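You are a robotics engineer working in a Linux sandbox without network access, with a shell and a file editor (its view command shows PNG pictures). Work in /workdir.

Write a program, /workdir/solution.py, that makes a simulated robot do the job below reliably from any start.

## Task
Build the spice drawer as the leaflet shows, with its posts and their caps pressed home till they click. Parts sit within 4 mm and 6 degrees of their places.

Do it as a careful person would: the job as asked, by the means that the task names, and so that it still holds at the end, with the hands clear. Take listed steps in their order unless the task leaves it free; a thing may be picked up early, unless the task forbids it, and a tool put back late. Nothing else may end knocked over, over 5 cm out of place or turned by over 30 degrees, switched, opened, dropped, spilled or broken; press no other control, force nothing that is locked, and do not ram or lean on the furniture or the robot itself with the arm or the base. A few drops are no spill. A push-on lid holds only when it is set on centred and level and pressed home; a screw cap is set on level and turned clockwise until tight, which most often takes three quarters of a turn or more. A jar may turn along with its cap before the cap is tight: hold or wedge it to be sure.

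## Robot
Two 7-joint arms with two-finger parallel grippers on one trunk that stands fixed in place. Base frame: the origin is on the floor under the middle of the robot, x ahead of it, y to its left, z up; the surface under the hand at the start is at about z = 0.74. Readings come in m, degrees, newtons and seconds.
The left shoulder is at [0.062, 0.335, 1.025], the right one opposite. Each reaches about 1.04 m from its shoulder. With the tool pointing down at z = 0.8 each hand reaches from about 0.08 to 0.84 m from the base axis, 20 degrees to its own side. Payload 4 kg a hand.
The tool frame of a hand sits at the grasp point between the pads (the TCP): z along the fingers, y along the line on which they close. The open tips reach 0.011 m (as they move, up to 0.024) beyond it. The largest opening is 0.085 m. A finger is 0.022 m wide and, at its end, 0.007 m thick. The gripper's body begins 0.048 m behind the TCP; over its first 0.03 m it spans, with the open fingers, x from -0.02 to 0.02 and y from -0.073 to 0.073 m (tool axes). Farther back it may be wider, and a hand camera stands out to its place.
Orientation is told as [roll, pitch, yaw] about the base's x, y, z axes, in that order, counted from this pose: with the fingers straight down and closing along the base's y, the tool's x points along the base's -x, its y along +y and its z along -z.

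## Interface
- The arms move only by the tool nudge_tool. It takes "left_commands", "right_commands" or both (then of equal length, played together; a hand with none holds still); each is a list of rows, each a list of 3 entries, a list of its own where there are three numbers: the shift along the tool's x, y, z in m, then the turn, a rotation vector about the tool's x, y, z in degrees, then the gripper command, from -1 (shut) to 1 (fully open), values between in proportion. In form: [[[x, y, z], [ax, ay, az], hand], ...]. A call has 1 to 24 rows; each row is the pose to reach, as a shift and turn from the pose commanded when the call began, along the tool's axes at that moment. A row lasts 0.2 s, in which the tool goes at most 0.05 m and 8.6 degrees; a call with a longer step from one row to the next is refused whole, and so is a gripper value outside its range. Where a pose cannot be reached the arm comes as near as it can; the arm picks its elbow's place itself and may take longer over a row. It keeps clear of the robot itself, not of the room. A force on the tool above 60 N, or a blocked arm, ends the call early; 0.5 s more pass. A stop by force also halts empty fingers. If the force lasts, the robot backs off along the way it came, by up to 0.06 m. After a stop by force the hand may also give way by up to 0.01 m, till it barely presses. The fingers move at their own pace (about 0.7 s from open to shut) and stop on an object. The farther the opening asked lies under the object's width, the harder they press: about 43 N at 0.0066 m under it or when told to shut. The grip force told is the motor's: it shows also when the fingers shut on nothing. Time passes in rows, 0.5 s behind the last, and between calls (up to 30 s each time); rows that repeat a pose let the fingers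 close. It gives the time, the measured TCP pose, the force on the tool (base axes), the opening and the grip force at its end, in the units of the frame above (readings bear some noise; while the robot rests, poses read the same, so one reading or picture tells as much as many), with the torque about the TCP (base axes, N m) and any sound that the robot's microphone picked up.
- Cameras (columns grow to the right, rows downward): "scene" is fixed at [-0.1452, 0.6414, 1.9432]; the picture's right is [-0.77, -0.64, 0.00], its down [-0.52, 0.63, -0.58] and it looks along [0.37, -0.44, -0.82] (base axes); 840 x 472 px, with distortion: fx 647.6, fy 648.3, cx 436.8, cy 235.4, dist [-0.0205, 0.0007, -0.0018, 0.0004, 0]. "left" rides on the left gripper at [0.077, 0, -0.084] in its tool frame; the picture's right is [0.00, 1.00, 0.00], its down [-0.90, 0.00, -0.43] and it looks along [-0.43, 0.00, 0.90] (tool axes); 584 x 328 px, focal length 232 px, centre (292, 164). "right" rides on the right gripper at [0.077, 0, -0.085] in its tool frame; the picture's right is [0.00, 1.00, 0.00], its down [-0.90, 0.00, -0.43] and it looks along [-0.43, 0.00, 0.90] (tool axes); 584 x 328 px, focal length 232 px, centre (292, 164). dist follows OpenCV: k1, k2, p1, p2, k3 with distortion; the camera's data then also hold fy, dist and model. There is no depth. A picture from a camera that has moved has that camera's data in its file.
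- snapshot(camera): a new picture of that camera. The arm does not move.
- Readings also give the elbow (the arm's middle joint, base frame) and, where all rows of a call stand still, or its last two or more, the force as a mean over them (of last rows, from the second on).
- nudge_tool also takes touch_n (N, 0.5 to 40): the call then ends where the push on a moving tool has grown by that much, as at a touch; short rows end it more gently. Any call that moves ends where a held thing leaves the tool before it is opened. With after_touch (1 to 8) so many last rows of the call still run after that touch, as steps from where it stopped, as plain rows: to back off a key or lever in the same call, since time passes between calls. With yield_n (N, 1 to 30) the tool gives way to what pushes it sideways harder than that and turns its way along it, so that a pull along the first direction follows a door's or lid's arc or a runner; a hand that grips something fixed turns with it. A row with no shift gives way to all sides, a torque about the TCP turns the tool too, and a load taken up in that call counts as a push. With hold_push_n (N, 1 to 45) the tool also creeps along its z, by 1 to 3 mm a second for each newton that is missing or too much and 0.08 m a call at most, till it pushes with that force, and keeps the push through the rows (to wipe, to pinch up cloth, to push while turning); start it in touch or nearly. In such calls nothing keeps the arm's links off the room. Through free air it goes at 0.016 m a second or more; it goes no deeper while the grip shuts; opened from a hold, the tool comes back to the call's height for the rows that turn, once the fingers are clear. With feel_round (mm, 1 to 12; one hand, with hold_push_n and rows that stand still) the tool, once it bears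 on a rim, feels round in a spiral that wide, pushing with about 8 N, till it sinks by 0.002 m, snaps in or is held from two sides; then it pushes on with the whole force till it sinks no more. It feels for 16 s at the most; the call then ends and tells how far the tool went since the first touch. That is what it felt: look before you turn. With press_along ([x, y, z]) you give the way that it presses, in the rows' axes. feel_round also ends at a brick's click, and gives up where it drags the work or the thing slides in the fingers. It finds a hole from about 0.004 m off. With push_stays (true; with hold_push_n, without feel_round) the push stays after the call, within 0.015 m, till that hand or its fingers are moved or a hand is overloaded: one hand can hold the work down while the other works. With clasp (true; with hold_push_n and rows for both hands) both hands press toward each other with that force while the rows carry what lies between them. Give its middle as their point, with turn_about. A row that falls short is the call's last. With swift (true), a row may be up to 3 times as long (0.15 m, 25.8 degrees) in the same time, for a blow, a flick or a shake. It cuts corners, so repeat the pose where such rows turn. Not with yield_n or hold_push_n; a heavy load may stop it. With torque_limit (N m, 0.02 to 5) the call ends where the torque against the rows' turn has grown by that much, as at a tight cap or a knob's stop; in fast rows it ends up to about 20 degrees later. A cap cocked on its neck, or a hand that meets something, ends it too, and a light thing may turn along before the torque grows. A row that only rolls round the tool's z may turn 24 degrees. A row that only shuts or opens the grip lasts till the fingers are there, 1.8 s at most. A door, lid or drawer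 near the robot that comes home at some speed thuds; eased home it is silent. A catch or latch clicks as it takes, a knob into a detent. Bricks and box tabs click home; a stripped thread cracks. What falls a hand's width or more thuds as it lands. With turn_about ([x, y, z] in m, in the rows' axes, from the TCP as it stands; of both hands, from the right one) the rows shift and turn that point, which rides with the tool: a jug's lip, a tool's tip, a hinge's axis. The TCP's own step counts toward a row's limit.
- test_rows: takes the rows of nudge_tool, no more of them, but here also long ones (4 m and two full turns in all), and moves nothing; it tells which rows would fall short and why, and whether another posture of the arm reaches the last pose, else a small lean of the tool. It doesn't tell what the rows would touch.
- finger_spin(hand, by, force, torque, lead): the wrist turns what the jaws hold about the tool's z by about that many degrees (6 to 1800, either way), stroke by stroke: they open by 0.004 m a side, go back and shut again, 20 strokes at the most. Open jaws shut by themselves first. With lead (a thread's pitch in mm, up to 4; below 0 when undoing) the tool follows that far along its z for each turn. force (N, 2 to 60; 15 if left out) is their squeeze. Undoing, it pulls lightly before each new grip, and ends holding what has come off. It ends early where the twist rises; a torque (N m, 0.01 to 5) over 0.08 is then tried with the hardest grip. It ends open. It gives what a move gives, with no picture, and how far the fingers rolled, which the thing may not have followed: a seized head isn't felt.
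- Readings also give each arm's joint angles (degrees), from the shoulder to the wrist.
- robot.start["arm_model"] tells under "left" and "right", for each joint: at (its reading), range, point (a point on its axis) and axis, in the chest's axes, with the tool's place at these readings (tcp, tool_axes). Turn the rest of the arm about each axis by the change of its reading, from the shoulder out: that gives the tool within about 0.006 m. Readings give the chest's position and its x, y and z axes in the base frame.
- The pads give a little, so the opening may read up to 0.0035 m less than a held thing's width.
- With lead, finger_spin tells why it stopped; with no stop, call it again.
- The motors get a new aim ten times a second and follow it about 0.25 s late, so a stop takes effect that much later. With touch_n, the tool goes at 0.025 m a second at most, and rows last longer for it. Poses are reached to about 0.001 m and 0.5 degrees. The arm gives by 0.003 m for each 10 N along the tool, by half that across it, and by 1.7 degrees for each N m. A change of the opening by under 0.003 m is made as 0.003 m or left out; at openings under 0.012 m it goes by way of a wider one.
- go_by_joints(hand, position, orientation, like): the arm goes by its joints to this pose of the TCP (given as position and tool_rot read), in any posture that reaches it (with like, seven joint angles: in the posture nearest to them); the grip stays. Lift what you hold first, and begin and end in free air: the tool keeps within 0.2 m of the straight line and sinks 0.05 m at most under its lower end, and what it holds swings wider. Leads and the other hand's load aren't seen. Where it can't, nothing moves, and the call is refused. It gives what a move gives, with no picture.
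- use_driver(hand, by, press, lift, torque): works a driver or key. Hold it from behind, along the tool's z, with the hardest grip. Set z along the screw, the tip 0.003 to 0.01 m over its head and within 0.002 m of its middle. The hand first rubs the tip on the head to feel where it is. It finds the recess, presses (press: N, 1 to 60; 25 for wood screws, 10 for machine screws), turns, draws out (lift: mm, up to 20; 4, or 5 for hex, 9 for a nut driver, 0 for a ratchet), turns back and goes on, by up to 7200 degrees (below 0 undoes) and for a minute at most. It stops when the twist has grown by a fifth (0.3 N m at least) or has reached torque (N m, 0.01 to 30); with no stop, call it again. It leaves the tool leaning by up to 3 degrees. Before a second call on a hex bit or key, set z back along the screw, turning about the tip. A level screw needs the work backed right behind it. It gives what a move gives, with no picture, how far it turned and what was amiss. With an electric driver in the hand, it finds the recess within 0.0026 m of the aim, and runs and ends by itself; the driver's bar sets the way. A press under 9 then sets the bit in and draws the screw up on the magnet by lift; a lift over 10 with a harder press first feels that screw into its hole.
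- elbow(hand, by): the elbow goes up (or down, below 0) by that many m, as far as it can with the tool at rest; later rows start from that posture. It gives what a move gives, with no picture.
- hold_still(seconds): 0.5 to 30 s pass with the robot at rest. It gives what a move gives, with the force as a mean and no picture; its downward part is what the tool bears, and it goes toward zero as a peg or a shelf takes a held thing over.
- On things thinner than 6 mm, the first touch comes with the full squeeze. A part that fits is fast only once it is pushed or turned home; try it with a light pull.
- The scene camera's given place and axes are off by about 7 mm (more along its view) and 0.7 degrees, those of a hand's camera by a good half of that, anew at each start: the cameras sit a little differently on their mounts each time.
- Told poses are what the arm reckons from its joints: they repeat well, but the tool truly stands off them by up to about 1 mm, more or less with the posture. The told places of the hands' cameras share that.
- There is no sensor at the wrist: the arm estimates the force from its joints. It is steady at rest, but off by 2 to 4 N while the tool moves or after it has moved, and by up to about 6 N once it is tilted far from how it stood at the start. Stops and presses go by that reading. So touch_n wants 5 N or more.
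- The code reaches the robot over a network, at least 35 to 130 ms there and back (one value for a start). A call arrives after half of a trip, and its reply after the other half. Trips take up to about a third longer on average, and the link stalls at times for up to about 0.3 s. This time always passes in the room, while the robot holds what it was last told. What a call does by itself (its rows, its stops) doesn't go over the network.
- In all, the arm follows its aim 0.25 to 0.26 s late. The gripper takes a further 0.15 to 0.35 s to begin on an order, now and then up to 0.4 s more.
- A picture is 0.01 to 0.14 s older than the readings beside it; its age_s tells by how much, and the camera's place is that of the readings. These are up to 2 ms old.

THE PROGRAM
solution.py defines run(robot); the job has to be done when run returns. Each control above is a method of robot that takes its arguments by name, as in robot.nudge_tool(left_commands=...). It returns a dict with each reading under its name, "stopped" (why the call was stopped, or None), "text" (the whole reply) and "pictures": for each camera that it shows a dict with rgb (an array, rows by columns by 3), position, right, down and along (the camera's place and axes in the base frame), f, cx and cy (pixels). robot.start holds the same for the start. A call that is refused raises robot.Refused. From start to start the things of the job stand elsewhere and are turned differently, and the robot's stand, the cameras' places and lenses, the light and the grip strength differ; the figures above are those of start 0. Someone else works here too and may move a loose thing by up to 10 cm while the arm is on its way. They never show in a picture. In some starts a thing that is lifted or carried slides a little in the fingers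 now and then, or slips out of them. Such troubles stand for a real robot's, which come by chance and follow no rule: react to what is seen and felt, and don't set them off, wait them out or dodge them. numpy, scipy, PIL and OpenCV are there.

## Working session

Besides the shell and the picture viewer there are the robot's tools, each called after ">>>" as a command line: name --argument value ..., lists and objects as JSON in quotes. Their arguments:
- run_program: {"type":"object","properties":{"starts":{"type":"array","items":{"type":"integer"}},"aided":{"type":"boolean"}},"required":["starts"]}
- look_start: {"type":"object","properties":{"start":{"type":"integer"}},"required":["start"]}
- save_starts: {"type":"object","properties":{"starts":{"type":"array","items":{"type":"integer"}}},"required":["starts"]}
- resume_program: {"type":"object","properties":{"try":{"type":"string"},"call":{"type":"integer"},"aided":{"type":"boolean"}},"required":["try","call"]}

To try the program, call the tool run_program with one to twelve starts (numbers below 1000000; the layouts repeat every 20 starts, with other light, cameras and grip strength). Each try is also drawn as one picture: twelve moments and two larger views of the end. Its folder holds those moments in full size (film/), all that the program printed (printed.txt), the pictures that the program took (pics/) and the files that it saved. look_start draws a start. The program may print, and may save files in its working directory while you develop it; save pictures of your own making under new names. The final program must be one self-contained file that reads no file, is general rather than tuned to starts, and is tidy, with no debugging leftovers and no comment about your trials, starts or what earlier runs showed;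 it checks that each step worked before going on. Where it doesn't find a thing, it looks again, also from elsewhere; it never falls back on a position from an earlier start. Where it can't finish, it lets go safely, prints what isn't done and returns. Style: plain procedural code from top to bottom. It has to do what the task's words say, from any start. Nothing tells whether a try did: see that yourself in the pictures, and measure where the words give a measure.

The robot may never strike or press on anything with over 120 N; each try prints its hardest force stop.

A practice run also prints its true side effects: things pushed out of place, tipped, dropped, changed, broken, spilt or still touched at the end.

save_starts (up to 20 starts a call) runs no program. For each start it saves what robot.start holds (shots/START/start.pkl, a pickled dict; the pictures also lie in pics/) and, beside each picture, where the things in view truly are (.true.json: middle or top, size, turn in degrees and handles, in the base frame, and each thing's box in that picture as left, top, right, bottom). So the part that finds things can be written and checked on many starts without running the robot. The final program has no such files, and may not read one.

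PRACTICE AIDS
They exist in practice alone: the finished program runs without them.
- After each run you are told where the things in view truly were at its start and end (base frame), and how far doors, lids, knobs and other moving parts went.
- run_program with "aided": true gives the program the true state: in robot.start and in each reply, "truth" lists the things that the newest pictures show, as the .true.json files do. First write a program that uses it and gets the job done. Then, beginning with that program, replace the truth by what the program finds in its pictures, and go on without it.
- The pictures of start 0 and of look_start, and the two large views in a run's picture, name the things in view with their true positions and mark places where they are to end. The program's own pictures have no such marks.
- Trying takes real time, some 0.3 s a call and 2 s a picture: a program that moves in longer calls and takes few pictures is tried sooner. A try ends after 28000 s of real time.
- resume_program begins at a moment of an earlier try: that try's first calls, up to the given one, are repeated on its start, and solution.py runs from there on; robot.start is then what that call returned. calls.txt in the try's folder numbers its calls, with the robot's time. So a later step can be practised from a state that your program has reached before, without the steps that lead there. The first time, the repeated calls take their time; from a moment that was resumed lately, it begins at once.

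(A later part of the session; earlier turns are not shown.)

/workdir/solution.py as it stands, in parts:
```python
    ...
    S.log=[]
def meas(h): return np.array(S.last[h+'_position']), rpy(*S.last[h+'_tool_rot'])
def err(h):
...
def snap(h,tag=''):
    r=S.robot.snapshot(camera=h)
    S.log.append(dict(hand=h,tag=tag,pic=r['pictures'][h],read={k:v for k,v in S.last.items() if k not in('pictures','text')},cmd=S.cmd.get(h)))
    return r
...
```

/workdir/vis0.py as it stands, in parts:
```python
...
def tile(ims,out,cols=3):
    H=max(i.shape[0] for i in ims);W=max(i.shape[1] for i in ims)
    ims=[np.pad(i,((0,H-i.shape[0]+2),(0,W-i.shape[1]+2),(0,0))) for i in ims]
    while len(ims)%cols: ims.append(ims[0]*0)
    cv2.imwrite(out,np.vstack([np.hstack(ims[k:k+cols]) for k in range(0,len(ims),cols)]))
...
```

View /workdir/v/a.png

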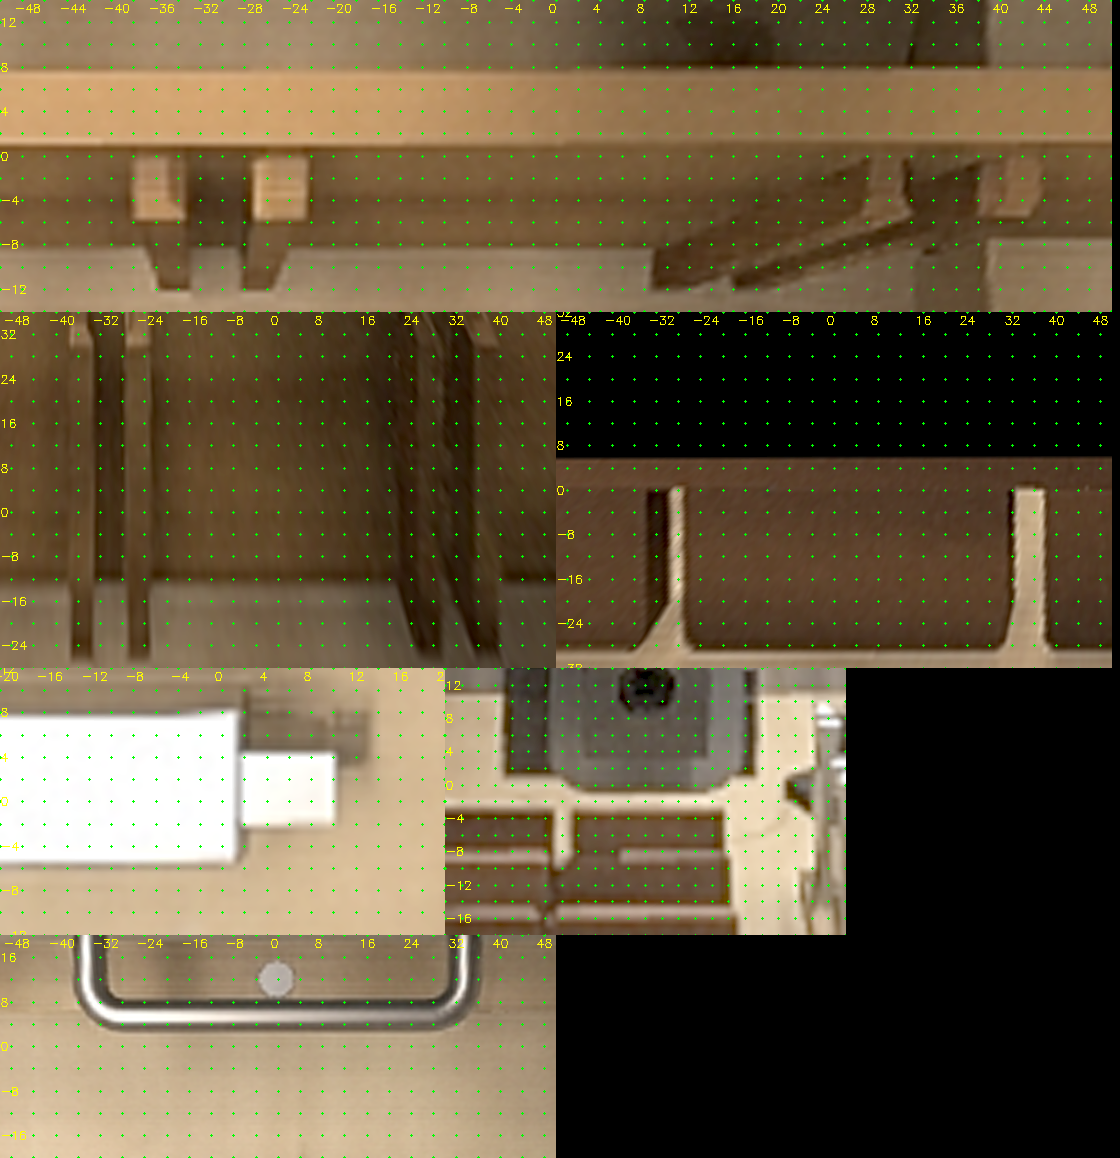

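```bash
mkdir -p /workdir/src; cd /workdir
cat > src/a_models.py <<'EOF'
"""Build the spice drawer of the leaflet.

Both hand cameras are calibrated on the drawer's bottom, the parts are found by fitting
their edges to the pictures, and each part is looked at again before it is gripped, in the
fingers, and in its place. Poses are 4x4 matrices in the base frame, in metres.
"""
from itertools import product
from types import SimpleNamespace

import cv2
import numpy as np
from scipy.spatial.transform import Rotation

MM = 0.001
HANDS = ("left", "right")
OTHER = {"left": "right", "right": "left"}
SIDE = {"left": 1, "right": -1}

world = SimpleNamespace()  # all that is known about the robot and the table; filled by run


# ---------------------------------------------------------------- poses


def pose(position=(0, 0, 0), turn=(0, 0, 0)):
    """A pose from a position and a rotation vector in degrees."""
    result = np.eye(4)
    result[:3, :3] = Rotation.from_rotvec(np.array(turn, float), degrees=True).as_matrix()
    result[:3, 3] = position
    return result


def flat_pose(x, y, z, yaw=0.0):
    return pose((x, y, z), (0, 0, yaw))


def tool_pose(position, heading, tilt):
    """The camera sits on the side of heading; the fingers lean that way by tilt."""
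    result = pose(position, (0, 0, heading)) @ pose(turn=(0, -tilt, 0))
    return result @ np.diag([1.0, -1.0, -1.0, 1.0])


def shifted(start, shift):
    result = start.copy()
    result[:3, 3] += shift
    return result


def raised(start, height):
    return shifted(start, (0, 0, height))


def inverse(of):
    return np.linalg.inv(of)


def transform(by, points):
    return points @ by[:3, :3].T + by[:3, 3]


def turn_of(matrix):
    return Rotation.from_matrix(matrix[:3, :3]).as_rotvec(degrees=True)


def yaw_of(matrix):
    return np.degrees(np.arctan2(matrix[1, 0], matrix[0, 0]))


def gap_between(first, second):
    """Distance and angle between two poses."""
    step = inverse(first) @ second
    return np.linalg.norm(step[:3, 3]), np.linalg.norm(turn_of(step))


# ---------------------------------------------------------------- shapes
# A shape is a set of boxes (low corner, high corner) and points along its edges. A part's
# frame has x along its length and z up, with the origin in the middle of its seat.


def box(x, y, z):
    """A box from three spans in mm; a single number is a half width."""
    spans = [(-span, span) if np.isscalar(span) else sorted(span) for span in (x, y, z)]
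    return np.array(spans, float).T * MM


def box_distance(points, boxes):
    """Signed distance of each point to each box."""
    beyond = np.maximum(boxes[:, 0] - points[:, None], points[:, None] - boxes[:, 1])
    return np.linalg.norm(np.maximum(beyond, 0), axis=2) + np.minimum(beyond.max(axis=2), 0)


def box_edges(boxes, count):
    """Points on all edges of the boxes, and the edges' directions."""
    points, directions = [], []
    for corners, axis, first, second in product(boxes, range(3), (0, 1), (0, 1)):
        shares = count(corners[1, axis] - corners[0, axis])
        line = np.empty((len(shares), 3))
        line[:, axis] = corners[0, axis] + shares * (corners[1, axis] - corners[0, axis])
        line[:, axis - 1] = corners[first, axis - 1]
        line[:, axis - 2] = corners[second, axis - 2]
        points.append(line)
        directions.append(np.tile(np.eye(3)[axis], (len(line), 1)))
    return np.vstack(points), np.vstack(directions)


def shares_for_seeing(length):
    count = int(np.ceil(1.2 * np.sqrt(length / MM)))
    return (np.arange(count) + 1) / (count + 1)


def shares_for_touching(length):
    return np.linspace(0, 1, int(length / (5 * MM)) + 2)


def make_shape(boxes, hull=None, plain=(), holes=()):
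    """Boxes give edges and hide things, plain ones only hide; the hull is what can be hit."""
    boxes = np.array(boxes)
    solid = np.array([*boxes, *plain])
    points, directions = box_edges(boxes, shares_for_seeing)
    across = np.roll(directions, 1, axis=1), np.roll(directions, 2, axis=1)
    filled = sum(box_distance(points + 0.2 * MM * (a * across[0] + b * across[1]), solid).min(1) < 0
                 for a, b in product((-1, 1), repeat=2))
    points, directions = points[filled == 1], directions[filled == 1]
    if holes:
        rims, rim_directions = box_edges(holes, shares_for_seeing)
        top = rims[:, 2] > -0.1 * MM
        points = np.vstack([points, rims[top]])
        directions = np.vstack([directions, rim_directions[top]])
    hull = solid if hull is None else np.array(hull)
    return SimpleNamespace(boxes=solid, points=points, directions=directions, hull=hull,
                           outline=box_edges(hull, shares_for_touching)[0],
                           low=hull[:, 0].min(0), high=hull[:, 1].max(0))


HOLE_X, HOLE_Y, PITCH = 136, 86, 65
CORNERS = list(product((-1, 1), repeat=2))
RIBS = [box((x + 3 * side, x + 7.5 * side), (3, 8), (0, 61))
        for x in (-PITCH, 0, PITCH) for side in (-1, 1)]
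RIB_HULLS = [box((x - 7.5, x + 7.5), (3, 8), (0, 62)) for x in (-PITCH, 0, PITCH)]
LONG_WALL = box(130, 3, (0, 66))
HANDLE = box(38, (-23, -3), (32, 42))

SHAPES = {
    "bottom": make_shape(
        [box(152, 102, (-16, 0))],
        holes=[box((a * HOLE_X - 6.35, a * HOLE_X + 6.35), (b * HOLE_Y - 6.35, b * HOLE_Y + 6.35),
                   (-14, 0)) for a, b in CORNERS]),
    "post": make_shape(
        [box((3.6 * a, 12 * a), (3.6 * b, 12 * b), (0, 90.5)) for a, b in CORNERS]
        + [box(6, 6, (-11, 0))],
        plain=[box(2.8, 2.8, (0, 92))], hull=[box(12, 12, (0, 92)), box(6, 6, (-12, 0))]),
    "front": make_shape([LONG_WALL, *RIBS], hull=[LONG_WALL, *RIB_HULLS, HANDLE]),
    "back": make_shape([LONG_WALL, *RIBS], hull=[LONG_WALL, *RIB_HULLS]),
    "side": make_shape([box(80, 3, (0, 66))]),
    "short divider": make_shape(
        [box((3, 82), 2.5, (0, 58)), box((-82, -3), 2.5, (0, 58)), box(3, 2.5, (0, 29))],
        hull=[box(82, 2.5, (0, 58))]),
    "long divider": make_shape(
        [box(131.5, 2.5, (29, 58))]
        + [box((a * start, a * end), 2.5, (0, 29))
           for a in (-1, 1) for start, end in ((3, PITCH - 3), (PITCH + 3, 131.5))],
        hull=[box(131.5, 2.5, (0, 58))]),
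    "long rail": make_shape(
        [box(122, 7, (0, 14)), box((122, 130), 3, (0, 14)), box((-130, -122), 3, (0, 14))]),
    "short rail": make_shape(
        [box(72, 7, (0, 14)), box((72, 80), 3, (0, 14)), box((-80, -72), 3, (0, 14))]),
    "cap": make_shape([box(15.35, 15.35, (0, 12))]),
}

FINGER_HALF_WIDTH = 11 * MM
CAMERA_IN_TOOL = np.array([77, 0, -85]) * MM
CAMERA_VIEW = np.array([-0.43, 0, 0.903])


def finger_reach(opening):
    """How far the finger tips reach beyond the TCP."""
    return np.sqrt((57 * MM) ** 2 - (opening / 2 - 5.5 * MM) ** 2) - 32.7 * MM


def hand_boxes(opening):
    """The hand in its tool frame; the first two boxes are the pads."""
    half, tip = opening / 2 / MM, finger_reach(opening) / MM
    fingers = [(11, half, half + 7, tip, tip - 38),
               (12, half + 2, half + 13, tip - 6, tip - 38),
               (18, half, half + 31, tip - 39, tip - 58),
               (20, 0.3 * half + 2, 0.7 * half + 46, tip - 56, tip - 75),
               (20, 0, 0.3 * half + 63, tip - 72, -100)]
    return np.array(
        [box(width, (side * inner, side * outer), (low, high))
         for width, inner, outer, low, high in fingers for side in (-1, 1)]
        + [box(20, 42, (-100, -48)), box(39, 42, (-200, -98)), box((-61, -30), 18, (-119, -79)),
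           box((58, 108), 22, (-116, -80)), box((30, 100), 46, (-170, -105))])
EOF
cat > src/b_arm.py <<'EOF'


# ---------------------------------------------------------------- the arms

TOOL_AT_ZERO = np.diag([-1.0, 1.0, -1.0])
JOINT_SIGNS = {"left": np.array([-1, 1, 1, 1, 1, 1, 1]), "right": np.array([1, 1, -1, 1, -1, 1, -1])}
JOINT_LOW = np.array([-150, 5, -150, 10, -150, 15, -162])
JOINT_HIGH = np.array([150, 115, 150, 141, 150, 112, 162])
SWIVELS = np.arange(-20, 81, 10)
WIDE_OPEN = 85 * MM
SHUT = 0.0


class Trouble(Exception):
    """A step did not go as planned; the caller looks again and tries anew."""


def take_reply(reply):
    world.reading = reply
    world.clicked = world.clicked or any(
        "heard" in line and ("snap" in line or "click" in line) for line in reply["text"].split("\n"))
    return reply


def measured(hand):
    result = np.eye(4)
    turn = Rotation.from_euler("xyz", world.reading[hand + "_tool_rot"], degrees=True)
    result[:3, :3] = turn.as_matrix() @ TOOL_AT_ZERO
    result[:3, 3] = world.reading[hand + "_position"]
    return result


def opening_of(hand):
    return world.reading[hand + "_gripper_width"]


def force_on(hand):
    return np.array(world.reading[hand + "_force"])


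def arm_geometry(start, hand):
    """Shoulder, and the lengths of upper arm, forearm and hand."""
    model = start["arm_model"][hand]
    points = np.array([*model["point"], model["tcp"]])
    shoulder = np.array(start["chest position"]) + [points[0, 0], points[0, 1], points[1, 2]]
    return shoulder, np.linalg.norm(points[[3, 5, 7]] - points[[1, 3, 5]], axis=1)


def postures(hand, tool):
    """Joint angles for a tool pose at several places of the elbow, and how strained each is."""
    shoulder, (upper, fore, palm) = world.arms[hand]
    axis = tool[:3, 3] - palm * tool[:3, 2] - shoulder
    span = np.linalg.norm(axis)
    if not 0.26 < span < upper + fore - 0.006:
        return np.zeros((1, 7)), np.array([np.inf])
    axis /= span
    along = (upper ** 2 - fore ** 2 + span ** 2) / (2 * span)
    up = np.array([0, 0, 1]) - axis * axis[2]
    up /= np.linalg.norm(up)
    swivel = np.radians(SWIVELS)[:, None]
    elbow = along * axis + np.sqrt(upper ** 2 - along ** 2) * (
        np.cos(swivel) * up + np.sin(swivel) * np.cross(up, axis) * SIDE[hand])
    links = elbow / upper, (span * axis - elbow) / fore
    hinge = np.cross(*links)
    hinge /= np.linalg.norm(hinge, axis=1, keepdims=True)
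    frames = [np.stack([np.cross(hinge, link), hinge, link], axis=2) for link in links]
    wrist = frames[1].transpose(0, 2, 1) @ tool[:3, :3] @ np.diag([-1, -1, 1])
    bend = np.degrees(np.arccos((links[0] * links[1]).sum(1)))
    joints = np.column_stack([ball_angles(frames[0]), bend, ball_angles(wrist)])
    excess = np.maximum(JOINT_LOW - joints, joints - JOINT_HIGH)
    strain = ((SWIVELS - 25) / 60) ** 2 + ((np.maximum(excess + 20, 0) / 20) ** 2).sum(1)
    return joints * JOINT_SIGNS[hand], np.where(excess.max(1) > 0, np.inf, strain)


def ball_angles(frames):
    """The z-y-z angles of rotation matrices."""
    return np.degrees(np.column_stack([np.arctan2(frames[:, 1, 2], frames[:, 0, 2]),
                                       np.arccos(np.clip(frames[:, 2, 2], -1, 1)),
                                       np.arctan2(frames[:, 2, 1], -frames[:, 2, 0])]))


def strain_at(hand, tool):
    return postures(hand, tool)[1].min()


def follow(hand, path, touch=None):
    """Run the tool through these poses. Tells whether it went all the way."""
    grip = float(np.clip(2 * world.asked[hand] / WIDE_OPEN - 1, -1, 1))
    options = {"touch_n": touch} if touch else {}
    for first in range(0, len(path), 24):
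        start, poses = world.aim[hand], path[first:first + 24]
        steps = [inverse(start) @ goal for goal in poses]
        rows = [[step[:3, 3].tolist(), turn_of(step).tolist(), grip] for step in steps]
        reply = take_reply(world.robot.nudge_tool(**{hand + "_commands": rows}, **options))
        if "on the row's line" in (reply["stopped"] or ""):
            line = poses[-1][:3, 3] - start[:3, 3]
            share = (measured(hand)[:3, 3] - start[:3, 3]) @ line / max(line @ line, 1e-12)
            world.aim[hand] = shifted(poses[-1], (share - 1) * line)
            return False
        if reply["stopped"] or "out of reach" in reply["text"]:
            world.aim[hand] = measured(hand)
            return False
        world.aim[hand] = poses[-1]
    return True


def line_to(start, goal, step):
    distance, angle = gap_between(start, goal)
    count = max(1, int(np.ceil(max(distance / step, angle / 7.5))))
    turn = turn_of(inverse(start) @ goal)
    return [shifted(start @ pose(turn=turn * share), (goal[:3, 3] - start[:3, 3]) * share)
            for share in np.arange(1, count + 1) / count]


def move(hand, goal, step=0.035, touch=None):
    return follow(hand, line_to(world.aim[hand], goal, step), touch)


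def set_fingers(hand, opening):
    world.asked[hand] = opening
    follow(hand, [world.aim[hand]])


def go_by_joints(hand, goal, joints):
    turn = Rotation.from_matrix(goal[:3, :3] @ TOOL_AT_ZERO).as_euler("xyz", degrees=True)
    try:
        reply = take_reply(world.robot.go_by_joints(
            hand=hand, position=goal[:3, 3].tolist(), orientation=turn.tolist(), like=joints.tolist()))
    except world.robot.Refused:
        return False
    world.aim[hand] = measured(hand) if reply["stopped"] else goal
    return not reply["stopped"]
EOF
cat > src/c_vision.py <<'EOF'


# ---------------------------------------------------------------- pictures


def edge_field(rgb):
    """For each pixel, an edge's normal as (cos, sin) of twice its angle, scaled by its clarity."""
    smooth = cv2.GaussianBlur(np.log(rgb + 25), (0, 0), 0.7)
    across = cv2.Sobel(smooth, cv2.CV_32F, 1, 0) / 8
    down = cv2.Sobel(smooth, cv2.CV_32F, 0, 1) / 8
    xx, xy, yy = (across * across).sum(2), (across * down).sum(2), (down * down).sum(2)
    floor = max(10 * np.median(xx + yy), 0.025 ** 2)
    return np.dstack([xx - yy, 2 * xy]) / (xx + yy + floor)[..., None]


def make_view(hand, picture):
    told = np.eye(4)
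    axes = np.column_stack([picture["right"], picture["down"], picture["along"]])
    told[:3, :3], told[:3, 3] = Rotation.from_matrix(axes).as_matrix(), picture["position"]
    rgb = np.asarray(picture["rgb"], np.float32)
    return SimpleNamespace(
        hand=hand, told=told, focal=picture["f"], centre=np.array([picture["cx"], picture["cy"]]) - 0.5,
        rgb=rgb, edges=edge_field(rgb), tool=measured(hand),
        hands=[(measured(each), hand_boxes(opening_of(each))[:11 if each == hand else None])
               for each in HANDS])


def take_view(hand):
    return make_view(hand, world.robot.snapshot(camera=hand)["pictures"][hand])


def camera_of(view):
    return view.told @ world.camera_fix[view.hand]


def project(view, points):
    """Pixels of points, and their depths."""
    local = transform(inverse(camera_of(view)), points)
    depth = np.maximum(local[:, 2], MM)
    return local[:, :2] / depth[:, None] * view.focal + view.centre, depth


def sample(image, pixels, interpolation=cv2.INTER_LINEAR):
    return cv2.remap(image, pixels.astype(np.float32), None, interpolation)


def in_picture(view, pixels, margin=3):
    height, width = view.rgb.shape[:2]
    return ((pixels > margin) & (pixels < [width - 1 - margin, height - 1 - margin])).all(-1)


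def hidden(view, points, blockers):
    """Which points lie behind one of the blockers (pose, boxes) or behind a hand."""
    result = np.zeros(len(points), bool)
    for place, boxes in [*blockers, *view.hands]:
        into = inverse(place)
        start = transform(into, points)
        ray = transform(into, camera_of(view)[:3, 3]) - start + 1e-9
        low = (boxes[:, 0] + 0.1 * MM - start[:, None]) / ray[:, None]
        high = (boxes[:, 1] - 0.1 * MM - start[:, None]) / ray[:, None]
        enter, leave = np.minimum(low, high).max(2), np.maximum(low, high).min(2)
        result |= ((enter < leave) & (leave > 0.004) & (enter < 1)).any(1)
    return result


def visible_edges(view, bodies, blockers):
    """The edge points of the bodies (shape, pose) that the view shows, with their directions."""
    points = np.vstack([transform(place, shape.points) for shape, place in bodies])
    directions = np.vstack([shape.directions @ place[:3, :3].T for shape, place in bodies])
    rays = points - camera_of(view)[:3, 3]
    rays /= np.linalg.norm(rays, axis=1, keepdims=True)
    pixels, depth = project(view, points)
    keep = in_picture(view, pixels) & (depth > 0.02) & (np.abs((rays * directions).sum(1)) < 0.985)
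    points, directions = points[keep], directions[keep]
    keep = ~hidden(view, points, [*blockers, *((place, shape.boxes) for shape, place in bodies)])
    return points[keep], directions[keep]


def edge_geometry(view, points, directions, frame):
    """Pixels and normals of edge points, and how the pixels follow a small move of the frame."""
    pixels, depth = project(view, points)
    axes = camera_of(view)[:3, :3].T
    slope = (pixels - view.centre) / view.focal
    follow_point = (axes[:2] - slope[:, :, None] * axes[2]) * (view.focal / depth)[:, None, None]
    tangents = np.einsum("nij,nj->ni", follow_point, directions)
    tangents /= np.linalg.norm(tangents, axis=1, keepdims=True)
    by_shift = follow_point @ frame[:3, :3]
    by_turn = np.cross(transform(inverse(frame), points)[:, None], by_shift) * np.pi / 180
    return pixels, tangents[:, ::-1] * [1, -1], np.concatenate([by_shift, by_turn], axis=2)


def edge_support(view, pixels, normals):
    """How clearly the picture has an edge with that normal there, from -1 to 1."""
    field = sample(view.edges, pixels)
    return (field[..., 0] * (normals[:, 0] ** 2 - normals[:, 1] ** 2)
            + field[..., 1] * 2 * normals[:, 0] * normals[:, 1])


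def edge_offsets(view, pixels, normals, radius):
    """How far along its normal the nearest clear edge lies from each pixel, and a weight."""
    steps = np.arange(-radius - 1, radius + 1.01, 0.5)
    line = pixels[:, None] + steps[:, None] * normals[:, None]
    tangents = (normals[:, ::-1] * [1, -1])[:, None]
    profile = sum(sample(view.rgb, line + side * tangents, cv2.INTER_CUBIC) for side in (-1, 0, 1))
    slope = np.linalg.norm(profile[:, 2:] - profile[:, :-2], axis=2)
    before, here, after = slope[:, :-2], slope[:, 1:-1], slope[:, 2:]
    support = edge_support(view, line[:, 2:-2].transpose(1, 0, 2), normals).T
    merit = (here >= before) & (here >= after)
    merit = merit * np.maximum(support, 0) * np.exp(-0.5 * (steps[2:-2] / radius) ** 2) * here ** 0.5
    rows, best = np.arange(len(pixels)), merit.argmax(1)
    before, here, after = before[rows, best], here[rows, best], after[rows, best]
    offsets = steps[2:-2][best] + 0.25 * (before - after) / np.minimum(before - 2 * here + after, -1e-6)
    return np.clip(offsets, -radius, radius), np.maximum(support[rows, best], 0) * (merit[rows, best] > 0)


def moved_by(frame, step):
    """The motion in the base frame that moves frame by step (shift and turn along its axes)."""
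    return frame @ pose(step[:3], step[3:]) @ inverse(frame)


def sweep(bodies, frame, views, blockers, spans):
    """The step of the frame, within the spans, that puts most edge points on edges."""
    seen = [(view, *visible_edges(view, bodies, blockers)) for view in views]
    seen = [(view, *edge_geometry(view, points, directions, frame))
            for view, points, directions in seen if len(points)]
    if not seen:
        return np.zeros(6)
    pace = np.sqrt(np.vstack([(jacobian ** 2).sum(1) for *_, jacobian in seen]).mean(0))
    counts = np.ceil(np.array(spans) * pace / 1.2)
    while np.prod(2 * counts + 1) > 12000:
        counts = np.ceil(counts * 0.9 - 0.3 * (counts > 1))
    axes = [np.linspace(-span, span, int(2 * count + 1)) for span, count in zip(spans, counts)]
    steps = np.stack(np.meshgrid(*axes), axis=-1).reshape(-1, 6).astype(np.float32)
    total = 0
    for view, pixels, normals, jacobian in seen:
        shifts = (steps @ jacobian.reshape(-1, 6).T.astype(np.float32)).reshape(len(steps), -1, 2)
        total = total + edge_support(view, shifts + pixels.astype(np.float32), normals).sum(1)
    remoteness = ((steps / np.maximum(spans, 1e-9)) ** 2).sum(1)
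    return steps[np.argmax(total * (1 - 0.02 * remoteness))].astype(float)


def fit(bodies, frame, views, blockers, spans, spread):
    """Move the bodies together so that their edges match the views.

    The frame is first searched within the spans, then refined in all six directions, held
    by spread. Returns the motion, the share of edge points on edges, their number, and the
    uncertainty left in each direction.
    """
    first = sweep(bodies, frame, views, blockers, spans) if any(spans) else np.zeros(6)
    motion = moved_by(frame, first)
    bodies, frame = [(shape, motion @ place) for shape, place in bodies], motion @ frame
    seen = [(view, *visible_edges(view, bodies, blockers)) for view in views]
    seen = [entry for entry in seen if len(entry[1])]
    if not seen:
        return SimpleNamespace(motion=motion, share=0.0, count=0, doubt=np.array(spread))
    stiffness, step = np.diag(1 / np.array(spread) ** 2), np.zeros(6)
    for radius in (2.5, 2, 1.5, 1.5, 1.5):
        matrix, vector, hits, now = stiffness.copy(), -stiffness @ step, [], moved_by(frame, step)
        for view, points, directions in seen:
            pixels, normals, jacobian = edge_geometry(
                view, transform(now, points), directions @ now[:3, :3].T, now @ frame)
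            offsets, weights = edge_offsets(view, pixels, normals, radius)
            hits.append((weights > 0.25) & (np.abs(offsets) < 0.9))
            weights = weights / (1 + (offsets / (0.35 * radius)) ** 2)
            rows = np.einsum("ni,nij->nj", normals, jacobian)
            matrix += rows.T @ (rows * weights[:, None])
            vector += rows.T @ (offsets * weights)
        step = step + np.linalg.solve(matrix, vector)
    hits = np.concatenate(hits)
    return SimpleNamespace(motion=moved_by(frame, step) @ motion, share=hits.mean(), count=len(hits),
                           doubt=np.sqrt(np.diag(np.linalg.inv(matrix))))


def fit_camera(hand, views, bottom):
    """Find how the camera sits on its mount, together with the pose of the bottom it sees."""
    shape = SHAPES["bottom"]
    stiffness = np.diag(1 / np.array([6 * MM] * 3 + [0.7] * 3 + [50 * MM] * 3 + [1, 1, 10]) ** 2)
    for radius in (10, 8, 6, 4, 3, 2, 1.5, 1.5, 1.5):
        fix = world.camera_fix[hand]
        matrix, hits = stiffness.copy(), []
        vector = -stiffness @ np.concatenate([fix[:3, 3], turn_of(fix), np.zeros(6)])
        for view in views:
            points, directions = visible_edges(view, [(shape, bottom)], [])
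            top = transform(inverse(bottom), points)[:, 2] > -0.1 * MM
            if not top.any():
                continue
            pixels, normals, by_bottom = edge_geometry(view, points[top], directions[top], bottom)
            by_camera = -edge_geometry(view, points[top], directions[top], camera_of(view))[2]
            offsets, weights = edge_offsets(view, pixels, normals, radius)
            hits.append((weights > 0.25) & (np.abs(offsets) < 0.6))
            weights = weights / (1 + (offsets / (0.3 * radius)) ** 2)
            rows = np.einsum("ni,nij->nj", normals, np.concatenate([by_camera, by_bottom], axis=2))
            matrix += rows.T @ (rows * weights[:, None])
            vector += rows.T @ (offsets * weights)
        step = np.linalg.solve(matrix, vector)
        world.camera_fix[hand] = fix @ pose(step[:3], step[3:6])
        bottom = bottom @ pose(step[6:9], step[9:])
    return bottom, np.concatenate(hits).mean() if hits else 0.0
EOF
cat > build.py <<'EOF'
import sys,glob
s=''.join(open(f).read() for f in sorted(glob.glob('src/[a-y]_*.py')))
open('core.py','w').write(s)
for t in sys.argv[1:]: s+='\n\n'+open(t).read()
open('solution.py','w').write(s)
EOF
cat > ex2.py <<'EOF'
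import pickle
def run(robot):
    world.robot=robot; world.reading=robot.start; world.clicked=False
    world.aim={h:measured(h) for h in HANDS}; world.asked={h:WIDE_OPEN for h in HANDS}
    world.arms={h:arm_geometry(robot.start,h) for h in HANDS}
    b=[t for t in robot.start['truth'] if t['name']=='drawer bottom'][0]
    c=np.array(b['centre'])+[0,0,0.008]
    log=[]
    def visit(h,T,tag):
        while strain_at(h,T)>3 and T[0,3]>0.3: T=shifted(T,(-0.02,0,0))
        q,s=postures(h,T)
        ok=go_by_joints(h,T,q[s.argmin()])
        if not ok: print('fail',h,T[:3,3],s.min())
        if tag: log.append(dict(hand=h,tag=tag,pic=robot.snapshot(camera=h)['pictures'][h],read={k:v for k,v in world.reading.items() if k!='pictures'}))
    def aim(d,hd,t):
        T=tool_pose((0,0,0),hd,t)
        return shifted(T,c-T[:3,:3]@(CAMERA_IN_TOOL+CAMERA_VIEW*d))
    visit('left',tool_pose((0.4,0.42,1.03),180,0),None)
    for h in ('right','left'):
        s=-SIDE[h]
        visit(h,tool_pose((0.45,-0.05*s,1.02),180,0),'first')
        for d,hd,t in [(0.3,180,0),(0.3,120,0),(0.33,80,40),(0.3,40,10),(0.32,0,45),(0.28,-20,20)]:
            visit(h,aim(d,hd*s,t),'cal')
        for dx,dy,hd,t in [(-0.12,0.12,20,15),(0.08,0.2,50,20),(-0.1,0.3,80,15),(0.08,0.38,90,10),(-0.08,0.48,110,0),(0.1,0.54,130,0)]:
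            visit(h,tool_pose((c[0]+dx,c[1]-s*dy,1.0),hd*s,t),'survey')
        visit(h,tool_pose((0.4,-0.42*s,1.03),130*s,0),None)
    pickle.dump(dict(log=log,start={k:v for k,v in robot.start.items()}),open('log.pkl','wb'))
EOF
python3 build.py ex2.py; python3 -c "
import core
for k,s in core.SHAPES.items(): print(k,len(s.points),len(s.outline))"
```

```text
bottom 256 436
post 360 176
front 356 652
back 356 544
side 116 208
short divider 178 200
long divider 290 280
long rail 168 312
short rail 152 232
cap 76 80
```

>>> run_program --starts '[0,21,25,26,31,38]' --aided true

```text
start 0: the program ran to its end; ended at 110 s after 55 calls; force stops 0; side effects: none; picture: runs/009_start0/film.png
truly, at the start (base frame, m): drawer bottom middle [0.485, 0.0, 0.751], turned -90.0 degrees; drawer front middle [0.465, 0.218, 0.777], turned 0.0 degrees; drawer back middle [0.465, 0.278, 0.777], turned -180.0 degrees; drawer side middle [0.545, -0.215, 0.777], turned 0.0 degrees; long rail middle [0.43, 0.392, 0.747], turned 0.0 degrees; short rail middle [0.323, 0.017, 0.747], turned -99.0 degrees; drawer side middle [0.545, -0.26, 0.777], turned 0.0 degrees; long rail middle [0.444, 0.482, 0.747], turned 179.0 degrees; short rail middle [0.315, -0.273, 0.747], turned 82.0 degrees; short divider middle [0.545, -0.305, 0.773], turned 0.0 degrees; short divider middle [0.545, -0.35, 0.773], turned 0.0 degrees; short divider middle [0.545, -0.395, 0.773], turned 0.0 degrees; long divider middle [0.465, 0.33, 0.773], turned 0.0 degrees; corner post middle [0.405, -0.22, 0.796], turned -90.0 degrees; corner post middle [0.405, -0.28, 0.796], turned -90.0 degrees; corner post middle [0.405, -0.34, 0.796], turned -90.0 degrees
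truly, at the end (base frame, m): drawer bottom middle [0.485, 0.0, 0.751], turned -90.0 degrees; drawer back middle [0.465, 0.278, 0.777], turned -180.0 degrees; drawer side middle [0.545, -0.215, 0.777], turned 0.0 degrees; long rail middle [0.43, 0.392, 0.747], turned 0.0 degrees; short rail middle [0.323, 0.017, 0.747], turned -99.0 degrees; drawer side middle [0.545, -0.26, 0.777], turned 0.0 degrees; long rail middle [0.444, 0.482, 0.747], turned 179.0 degrees; short rail middle [0.315, -0.273, 0.747], turned 82.0 degrees; short divider middle [0.545, -0.305, 0.773], turned 0.0 degrees; short divider middle [0.545, -0.35, 0.773], turned 0.0 degrees; short divider middle [0.545, -0.395, 0.773], turned 0.0 degrees; long divider middle [0.465, 0.33, 0.773], turned 0.0 degrees; corner post middle [0.405, -0.22, 0.796], turned -90.0 degrees; corner post middle [0.405, -0.28, 0.796], turned -90.0 degrees; corner post middle [0.405, -0.34, 0.796], turned -90.0 degrees; corner post middle [0.405, -0.4, 0.796], turned -90.0 degrees

start 21: the program ran to its end; ended at 102 s after 55 calls; force stops 0; side effects: none; picture: runs/009_start21/film.png
truly, at the start (base frame, m): drawer bottom middle [0.553, 0.04, 0.751], turned -115.0 degrees; drawer front middle [0.474, 0.557, 0.773], turned -172.0 degrees; drawer back middle [0.515, 0.328, 0.777], turned -180.0 degrees; drawer side middle [0.595, -0.165, 0.777], turned 0.0 degrees; long rail middle [0.649, 0.434, 0.747], turned -174.0 degrees; short rail middle [0.341, 0.153, 0.747], turned -95.0 degrees; drawer side middle [0.595, -0.21, 0.777], turned 0.0 degrees; long rail middle [0.541, 0.484, 0.747], turned -3.0 degrees; short rail middle [0.372, -0.081, 0.747], turned -89.0 degrees; short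 divider middle [0.595, -0.255, 0.773], turned 0.0 degrees; short divider middle [0.595, -0.3, 0.773], turned 0.0 degrees; short divider middle [0.595, -0.345, 0.773], turned 0.0 degrees; long divider middle [0.515, 0.38, 0.773], turned 0.0 degrees; corner post middle [0.455, -0.17, 0.796], turned -90.0 degrees; corner post middle [0.455, -0.23, 0.796], turned -90.0 degrees; corner post middle [0.455, -0.29, 0.796], turned -90.0 degrees
truly, at the end (base frame, m): drawer bottom middle [0.553, 0.04, 0.751], turned -115.0 degrees; drawer front middle [0.474, 0.557, 0.773], turned -172.0 degrees; drawer side middle [0.595, -0.165, 0.777], turned 0.0 degrees; long rail middle [0.649, 0.434, 0.747], turned -174.0 degrees; short rail middle [0.341, 0.153, 0.747], turned -95.0 degrees; drawer side middle [0.595, -0.21, 0.777], turned 0.0 degrees; long rail middle [0.541, 0.484, 0.747], turned -3.0 degrees; short rail middle [0.372, -0.081, 0.747], turned -89.0 degrees; short divider middle [0.595, -0.255, 0.773], turned 0.0 degrees; short divider middle [0.595, -0.3, 0.773], turned 0.0 degrees; short divider middle [0.595, -0.345, 0.773], turned 0.0 degrees; corner post middle [0.455, -0.23, 0.796], turned -90.0 degrees; corner post middle [0.455, -0.29, 0.796], turned -90.0 degrees; corner post middle [0.455, -0.35, 0.796], turned -90.0 degrees; post cap middle [0.462, -0.448, 0.747], turned 162.0 degrees; post cap middle [0.547, -0.448, 0.747], turned -144.0 degrees

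start 25: the program ran to its end; ended at 109 s after 55 calls; force stops 0; side effects: none; picture: runs/009_start25/film.png
truly, at the start (base frame, m): drawer bottom middle [0.659, 0.016, 0.751], turned 2.0 degrees; drawer front middle [0.615, 0.168, 0.777], turned 0.0 degrees; drawer back middle [0.615, 0.228, 0.777], turned -180.0 degrees; drawer side middle [0.695, -0.265, 0.777], turned 0.0 degrees; long rail middle [0.615, 0.335, 0.747], turned 0.0 degrees; short rail middle [0.451, 0.202, 0.747], turned -94.0 degrees; drawer side middle [0.695, -0.31, 0.777], turned 0.0 degrees; long rail middle [0.655, 0.472, 0.747], turned 1.0 degrees; short rail middle [0.439, -0.182, 0.747], turned -83.0 degrees; short divider middle [0.695, -0.355, 0.773], turned 0.0 degrees; short divider middle [0.695, -0.4, 0.773], turned 0.0 degrees; short divider middle [0.695, -0.445, 0.773], turned 0.0 degrees; long divider middle [0.615, 0.28, 0.773], turned 0.0 degrees; corner post middle [0.555, -0.27, 0.796], turned -90.0 degrees; corner post middle [0.555, -0.33, 0.796], turned -90.0 degrees; corner post middle [0.555, -0.39, 0.796], turned -90.0 degrees
truly, at the end (base frame, m): drawer bottom middle [0.659, 0.016, 0.751], turned 2.0 degrees; drawer front middle [0.615, 0.168, 0.777], turned 0.0 degrees; drawer back middle [0.615, 0.228, 0.777], turned -180.0 degrees; drawer side middle [0.695, -0.265, 0.777], turned 0.0 degrees; long rail middle [0.615, 0.335, 0.747], turned 0.0 degrees; short rail middle [0.451, 0.202, 0.747], turned -94.0 degrees; drawer side middle [0.695, -0.31, 0.777], turned 0.0 degrees; long rail middle [0.655, 0.472, 0.747], turned 1.0 degrees; short rail middle [0.439, -0.182, 0.747], turned -83.0 degrees; short divider middle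 [0.695, -0.355, 0.773], turned 0.0 degrees; short divider middle [0.695, -0.4, 0.773], turned 0.0 degrees; short divider middle [0.695, -0.445, 0.773], turned 0.0 degrees; long divider middle [0.615, 0.28, 0.773], turned 0.0 degrees; corner post middle [0.555, -0.27, 0.796], turned -90.0 degrees; corner post middle [0.555, -0.33, 0.796], turned -90.0 degrees; corner post middle [0.555, -0.39, 0.796], turned -90.0 degrees

start 26: the program ran to its end; ended at 102 s after 55 calls; force stops 0; side effects: none; picture: runs/009_start26/film.png
truly, at the start (base frame, m): drawer bottom middle [0.679, 0.061, 0.751], turned 77.0 degrees; drawer front middle [0.615, 0.267, 0.777], turned 0.0 degrees; drawer back middle [0.615, 0.328, 0.777], turned -180.0 degrees; drawer side middle [0.69, -0.141, 0.773], turned 3.0 degrees; long rail middle [0.632, 0.435, 0.747], turned 1.0 degrees; short rail middle [0.45, 0.139, 0.747], turned 83.0 degrees; drawer side middle [0.695, -0.21, 0.777], turned 0.0 degrees; long rail middle [0.538, 0.594, 0.747], turned -54.0 degrees; short rail middle [0.474, -0.053, 0.747], turned -89.0 degrees; short divider middle [0.695, -0.255, 0.773], turned 0.0 degrees; short divider middle [0.695, -0.3, 0.773], turned 0.0 degrees; short divider middle [0.787, -0.368, 0.769], turned 21.0 degrees; long divider middle [0.615, 0.38, 0.773], turned 0.0 degrees; corner post middle [0.555, -0.17, 0.796], turned -90.0 degrees; corner post middle [0.555, -0.23, 0.796], turned -90.0 degrees; corner post middle [0.555, -0.29, 0.796], turned -90.0 degrees
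truly, at the end (base frame, m): drawer bottom middle [0.679, 0.061, 0.751], turned 77.0 degrees; drawer front middle [0.615, 0.267, 0.777], turned 0.0 degrees; drawer back middle [0.615, 0.328, 0.777], turned -180.0 degrees; drawer side middle [0.69, -0.141, 0.773], turned 3.0 degrees; long rail middle [0.632, 0.435, 0.747], turned 1.0 degrees; short rail middle [0.45, 0.139, 0.747], turned 83.0 degrees; drawer side middle [0.695, -0.21, 0.777], turned 0.0 degrees; long rail middle [0.538, 0.594, 0.747], turned -54.0 degrees; short rail middle [0.474, -0.053, 0.747], turned -89.0 degrees; short divider middle [0.695, -0.255, 0.773], turned 0.0 degrees; short divider middle [0.695, -0.3, 0.773], turned 0.0 degrees; short divider middle [0.787, -0.368, 0.769], turned 21.0 degrees; long divider middle [0.615, 0.38, 0.773], turned 0.0 degrees; corner post middle [0.555, -0.17, 0.796], turned -90.0 degrees; corner post middle [0.555, -0.23, 0.796], turned -90.0 degrees; corner post middle [0.555, -0.29, 0.796], turned -90.0 degrees

start 31: the program ran to its end; ended at 104 s after 55 calls; force stops 0; side effects: none; picture: runs/009_start31/film.png
truly, at the start (base frame, m): drawer bottom middle [0.688, -0.031, 0.751], turned -82.0 degrees; drawer front middle [0.615, 0.168, 0.777], turned 0.0 degrees; drawer back middle [0.615, 0.228, 0.777], turned -180.0 degrees; drawer side middle [0.695, -0.265, 0.777], turned 0.0 degrees; long rail middle [0.654, 0.362, 0.747], turned -4.0 degrees; short rail middle [0.473, 0.043, 0.747], turned -122.0 degrees; drawer side middle [0.695, -0.235, 0.773], turned 0.0 degrees; long rail middle [0.656, 0.461, 0.747], turned 167.0 degrees; short rail middle [0.481, -0.159, 0.747], turned -82.0 degrees; short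 divider middle [0.695, -0.355, 0.773], turned 0.0 degrees; short divider middle [0.695, -0.4, 0.773], turned 0.0 degrees; short divider middle [0.695, -0.445, 0.773], turned 0.0 degrees; long divider middle [0.615, 0.28, 0.773], turned 0.0 degrees; corner post middle [0.555, -0.27, 0.796], turned -90.0 degrees; corner post middle [0.555, -0.33, 0.796], turned -90.0 degrees; corner post middle [0.555, -0.39, 0.796], turned -90.0 degrees
truly, at the end (base frame, m): drawer bottom middle [0.688, -0.031, 0.751], turned -82.0 degrees; drawer side middle [0.695, -0.265, 0.777], turned 0.0 degrees; long rail middle [0.654, 0.362, 0.747], turned -4.0 degrees; short rail middle [0.473, 0.043, 0.747], turned -122.0 degrees; drawer side middle [0.695, -0.235, 0.773], turned 0.0 degrees; long rail middle [0.656, 0.461, 0.747], turned 167.0 degrees; short rail middle [0.481, -0.159, 0.747], turned -82.0 degrees; short divider middle [0.695, -0.355, 0.773], turned 0.0 degrees; short divider middle [0.695, -0.4, 0.773], turned 0.0 degrees; short divider middle [0.695, -0.445, 0.773], turned 0.0 degrees; long divider middle [0.615, 0.28, 0.773], turned 0.0 degrees; corner post middle [0.555, -0.27, 0.796], turned -90.0 degrees; corner post middle [0.555, -0.33, 0.796], turned -90.0 degrees; corner post middle [0.555, -0.39, 0.796], turned -90.0 degrees; corner post middle [0.555, -0.45, 0.796], turned -90.0 degrees; post cap middle [0.419, -0.178, 0.747], turned -83.0 degrees

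start 38: the program ran to its end; ended at 107 s after 55 calls; force stops 0; side effects: none; picture: runs/009_start38/film.png
truly, at the start (base frame, m): drawer bottom middle [0.685, 0.0, 0.751], turned -90.0 degrees; drawer front middle [0.665, 0.218, 0.777], turned 0.0 degrees; drawer back middle [0.665, 0.278, 0.777], turned -180.0 degrees; drawer side middle [0.745, -0.215, 0.777], turned 0.0 degrees; long rail middle [0.599, 0.382, 0.747], turned -176.0 degrees; short rail middle [0.818, 0.066, 0.747], turned 86.0 degrees; drawer side middle [0.745, -0.26, 0.777], turned 0.0 degrees; long rail middle [0.663, 0.542, 0.747], turned 129.0 degrees; short rail middle [0.48, -0.212, 0.747], turned 85.0 degrees; short divider middle [0.745, -0.305, 0.773], turned 0.0 degrees; short divider middle [0.745, -0.35, 0.773], turned 0.0 degrees; short divider middle [0.744, -0.394, 0.773], turned 0.0 degrees; long divider middle [0.665, 0.33, 0.773], turned 0.0 degrees; corner post middle [0.605, -0.22, 0.796], turned -90.0 degrees; corner post middle [0.605, -0.28, 0.796], turned -90.0 degrees; corner post middle [0.605, -0.34, 0.796], turned -90.0 degrees
truly, at the end (base frame, m): drawer bottom middle [0.685, 0.0, 0.751], turned -90.0 degrees; drawer front middle [0.665, 0.218, 0.777], turned 0.0 degrees; drawer back middle [0.665, 0.278, 0.777], turned -180.0 degrees; drawer side middle [0.745, -0.215, 0.777], turned 0.0 degrees; long rail middle [0.599, 0.382, 0.747], turned -176.0 degrees; short rail middle [0.818, 0.066, 0.747], turned 86.0 degrees; drawer side middle [0.745, -0.26, 0.777], turned 0.0 degrees; long rail middle [0.663, 0.542, 0.747], turned 129.0 degrees; short rail middle [0.48, -0.212, 0.747], turned 85.0 degrees; short divider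 middle [0.745, -0.305, 0.773], turned 0.0 degrees; short divider middle [0.745, -0.35, 0.773], turned 0.0 degrees; short divider middle [0.744, -0.394, 0.773], turned 0.0 degrees; long divider middle [0.665, 0.33, 0.773], turned 0.0 degrees; corner post middle [0.605, -0.22, 0.796], turned -90.0 degrees; corner post middle [0.605, -0.28, 0.796], turned -90.0 degrees; corner post middle [0.605, -0.34, 0.796], turned -90.0 degrees
```

```bash
ls /workdir/runs
```

```text
002_start1
003_start19
004_start0
005_start0
006_start0
007_start0
008_start0
009_start0
009_start21
009_start25
009_start26
009_start31
009_start38
```

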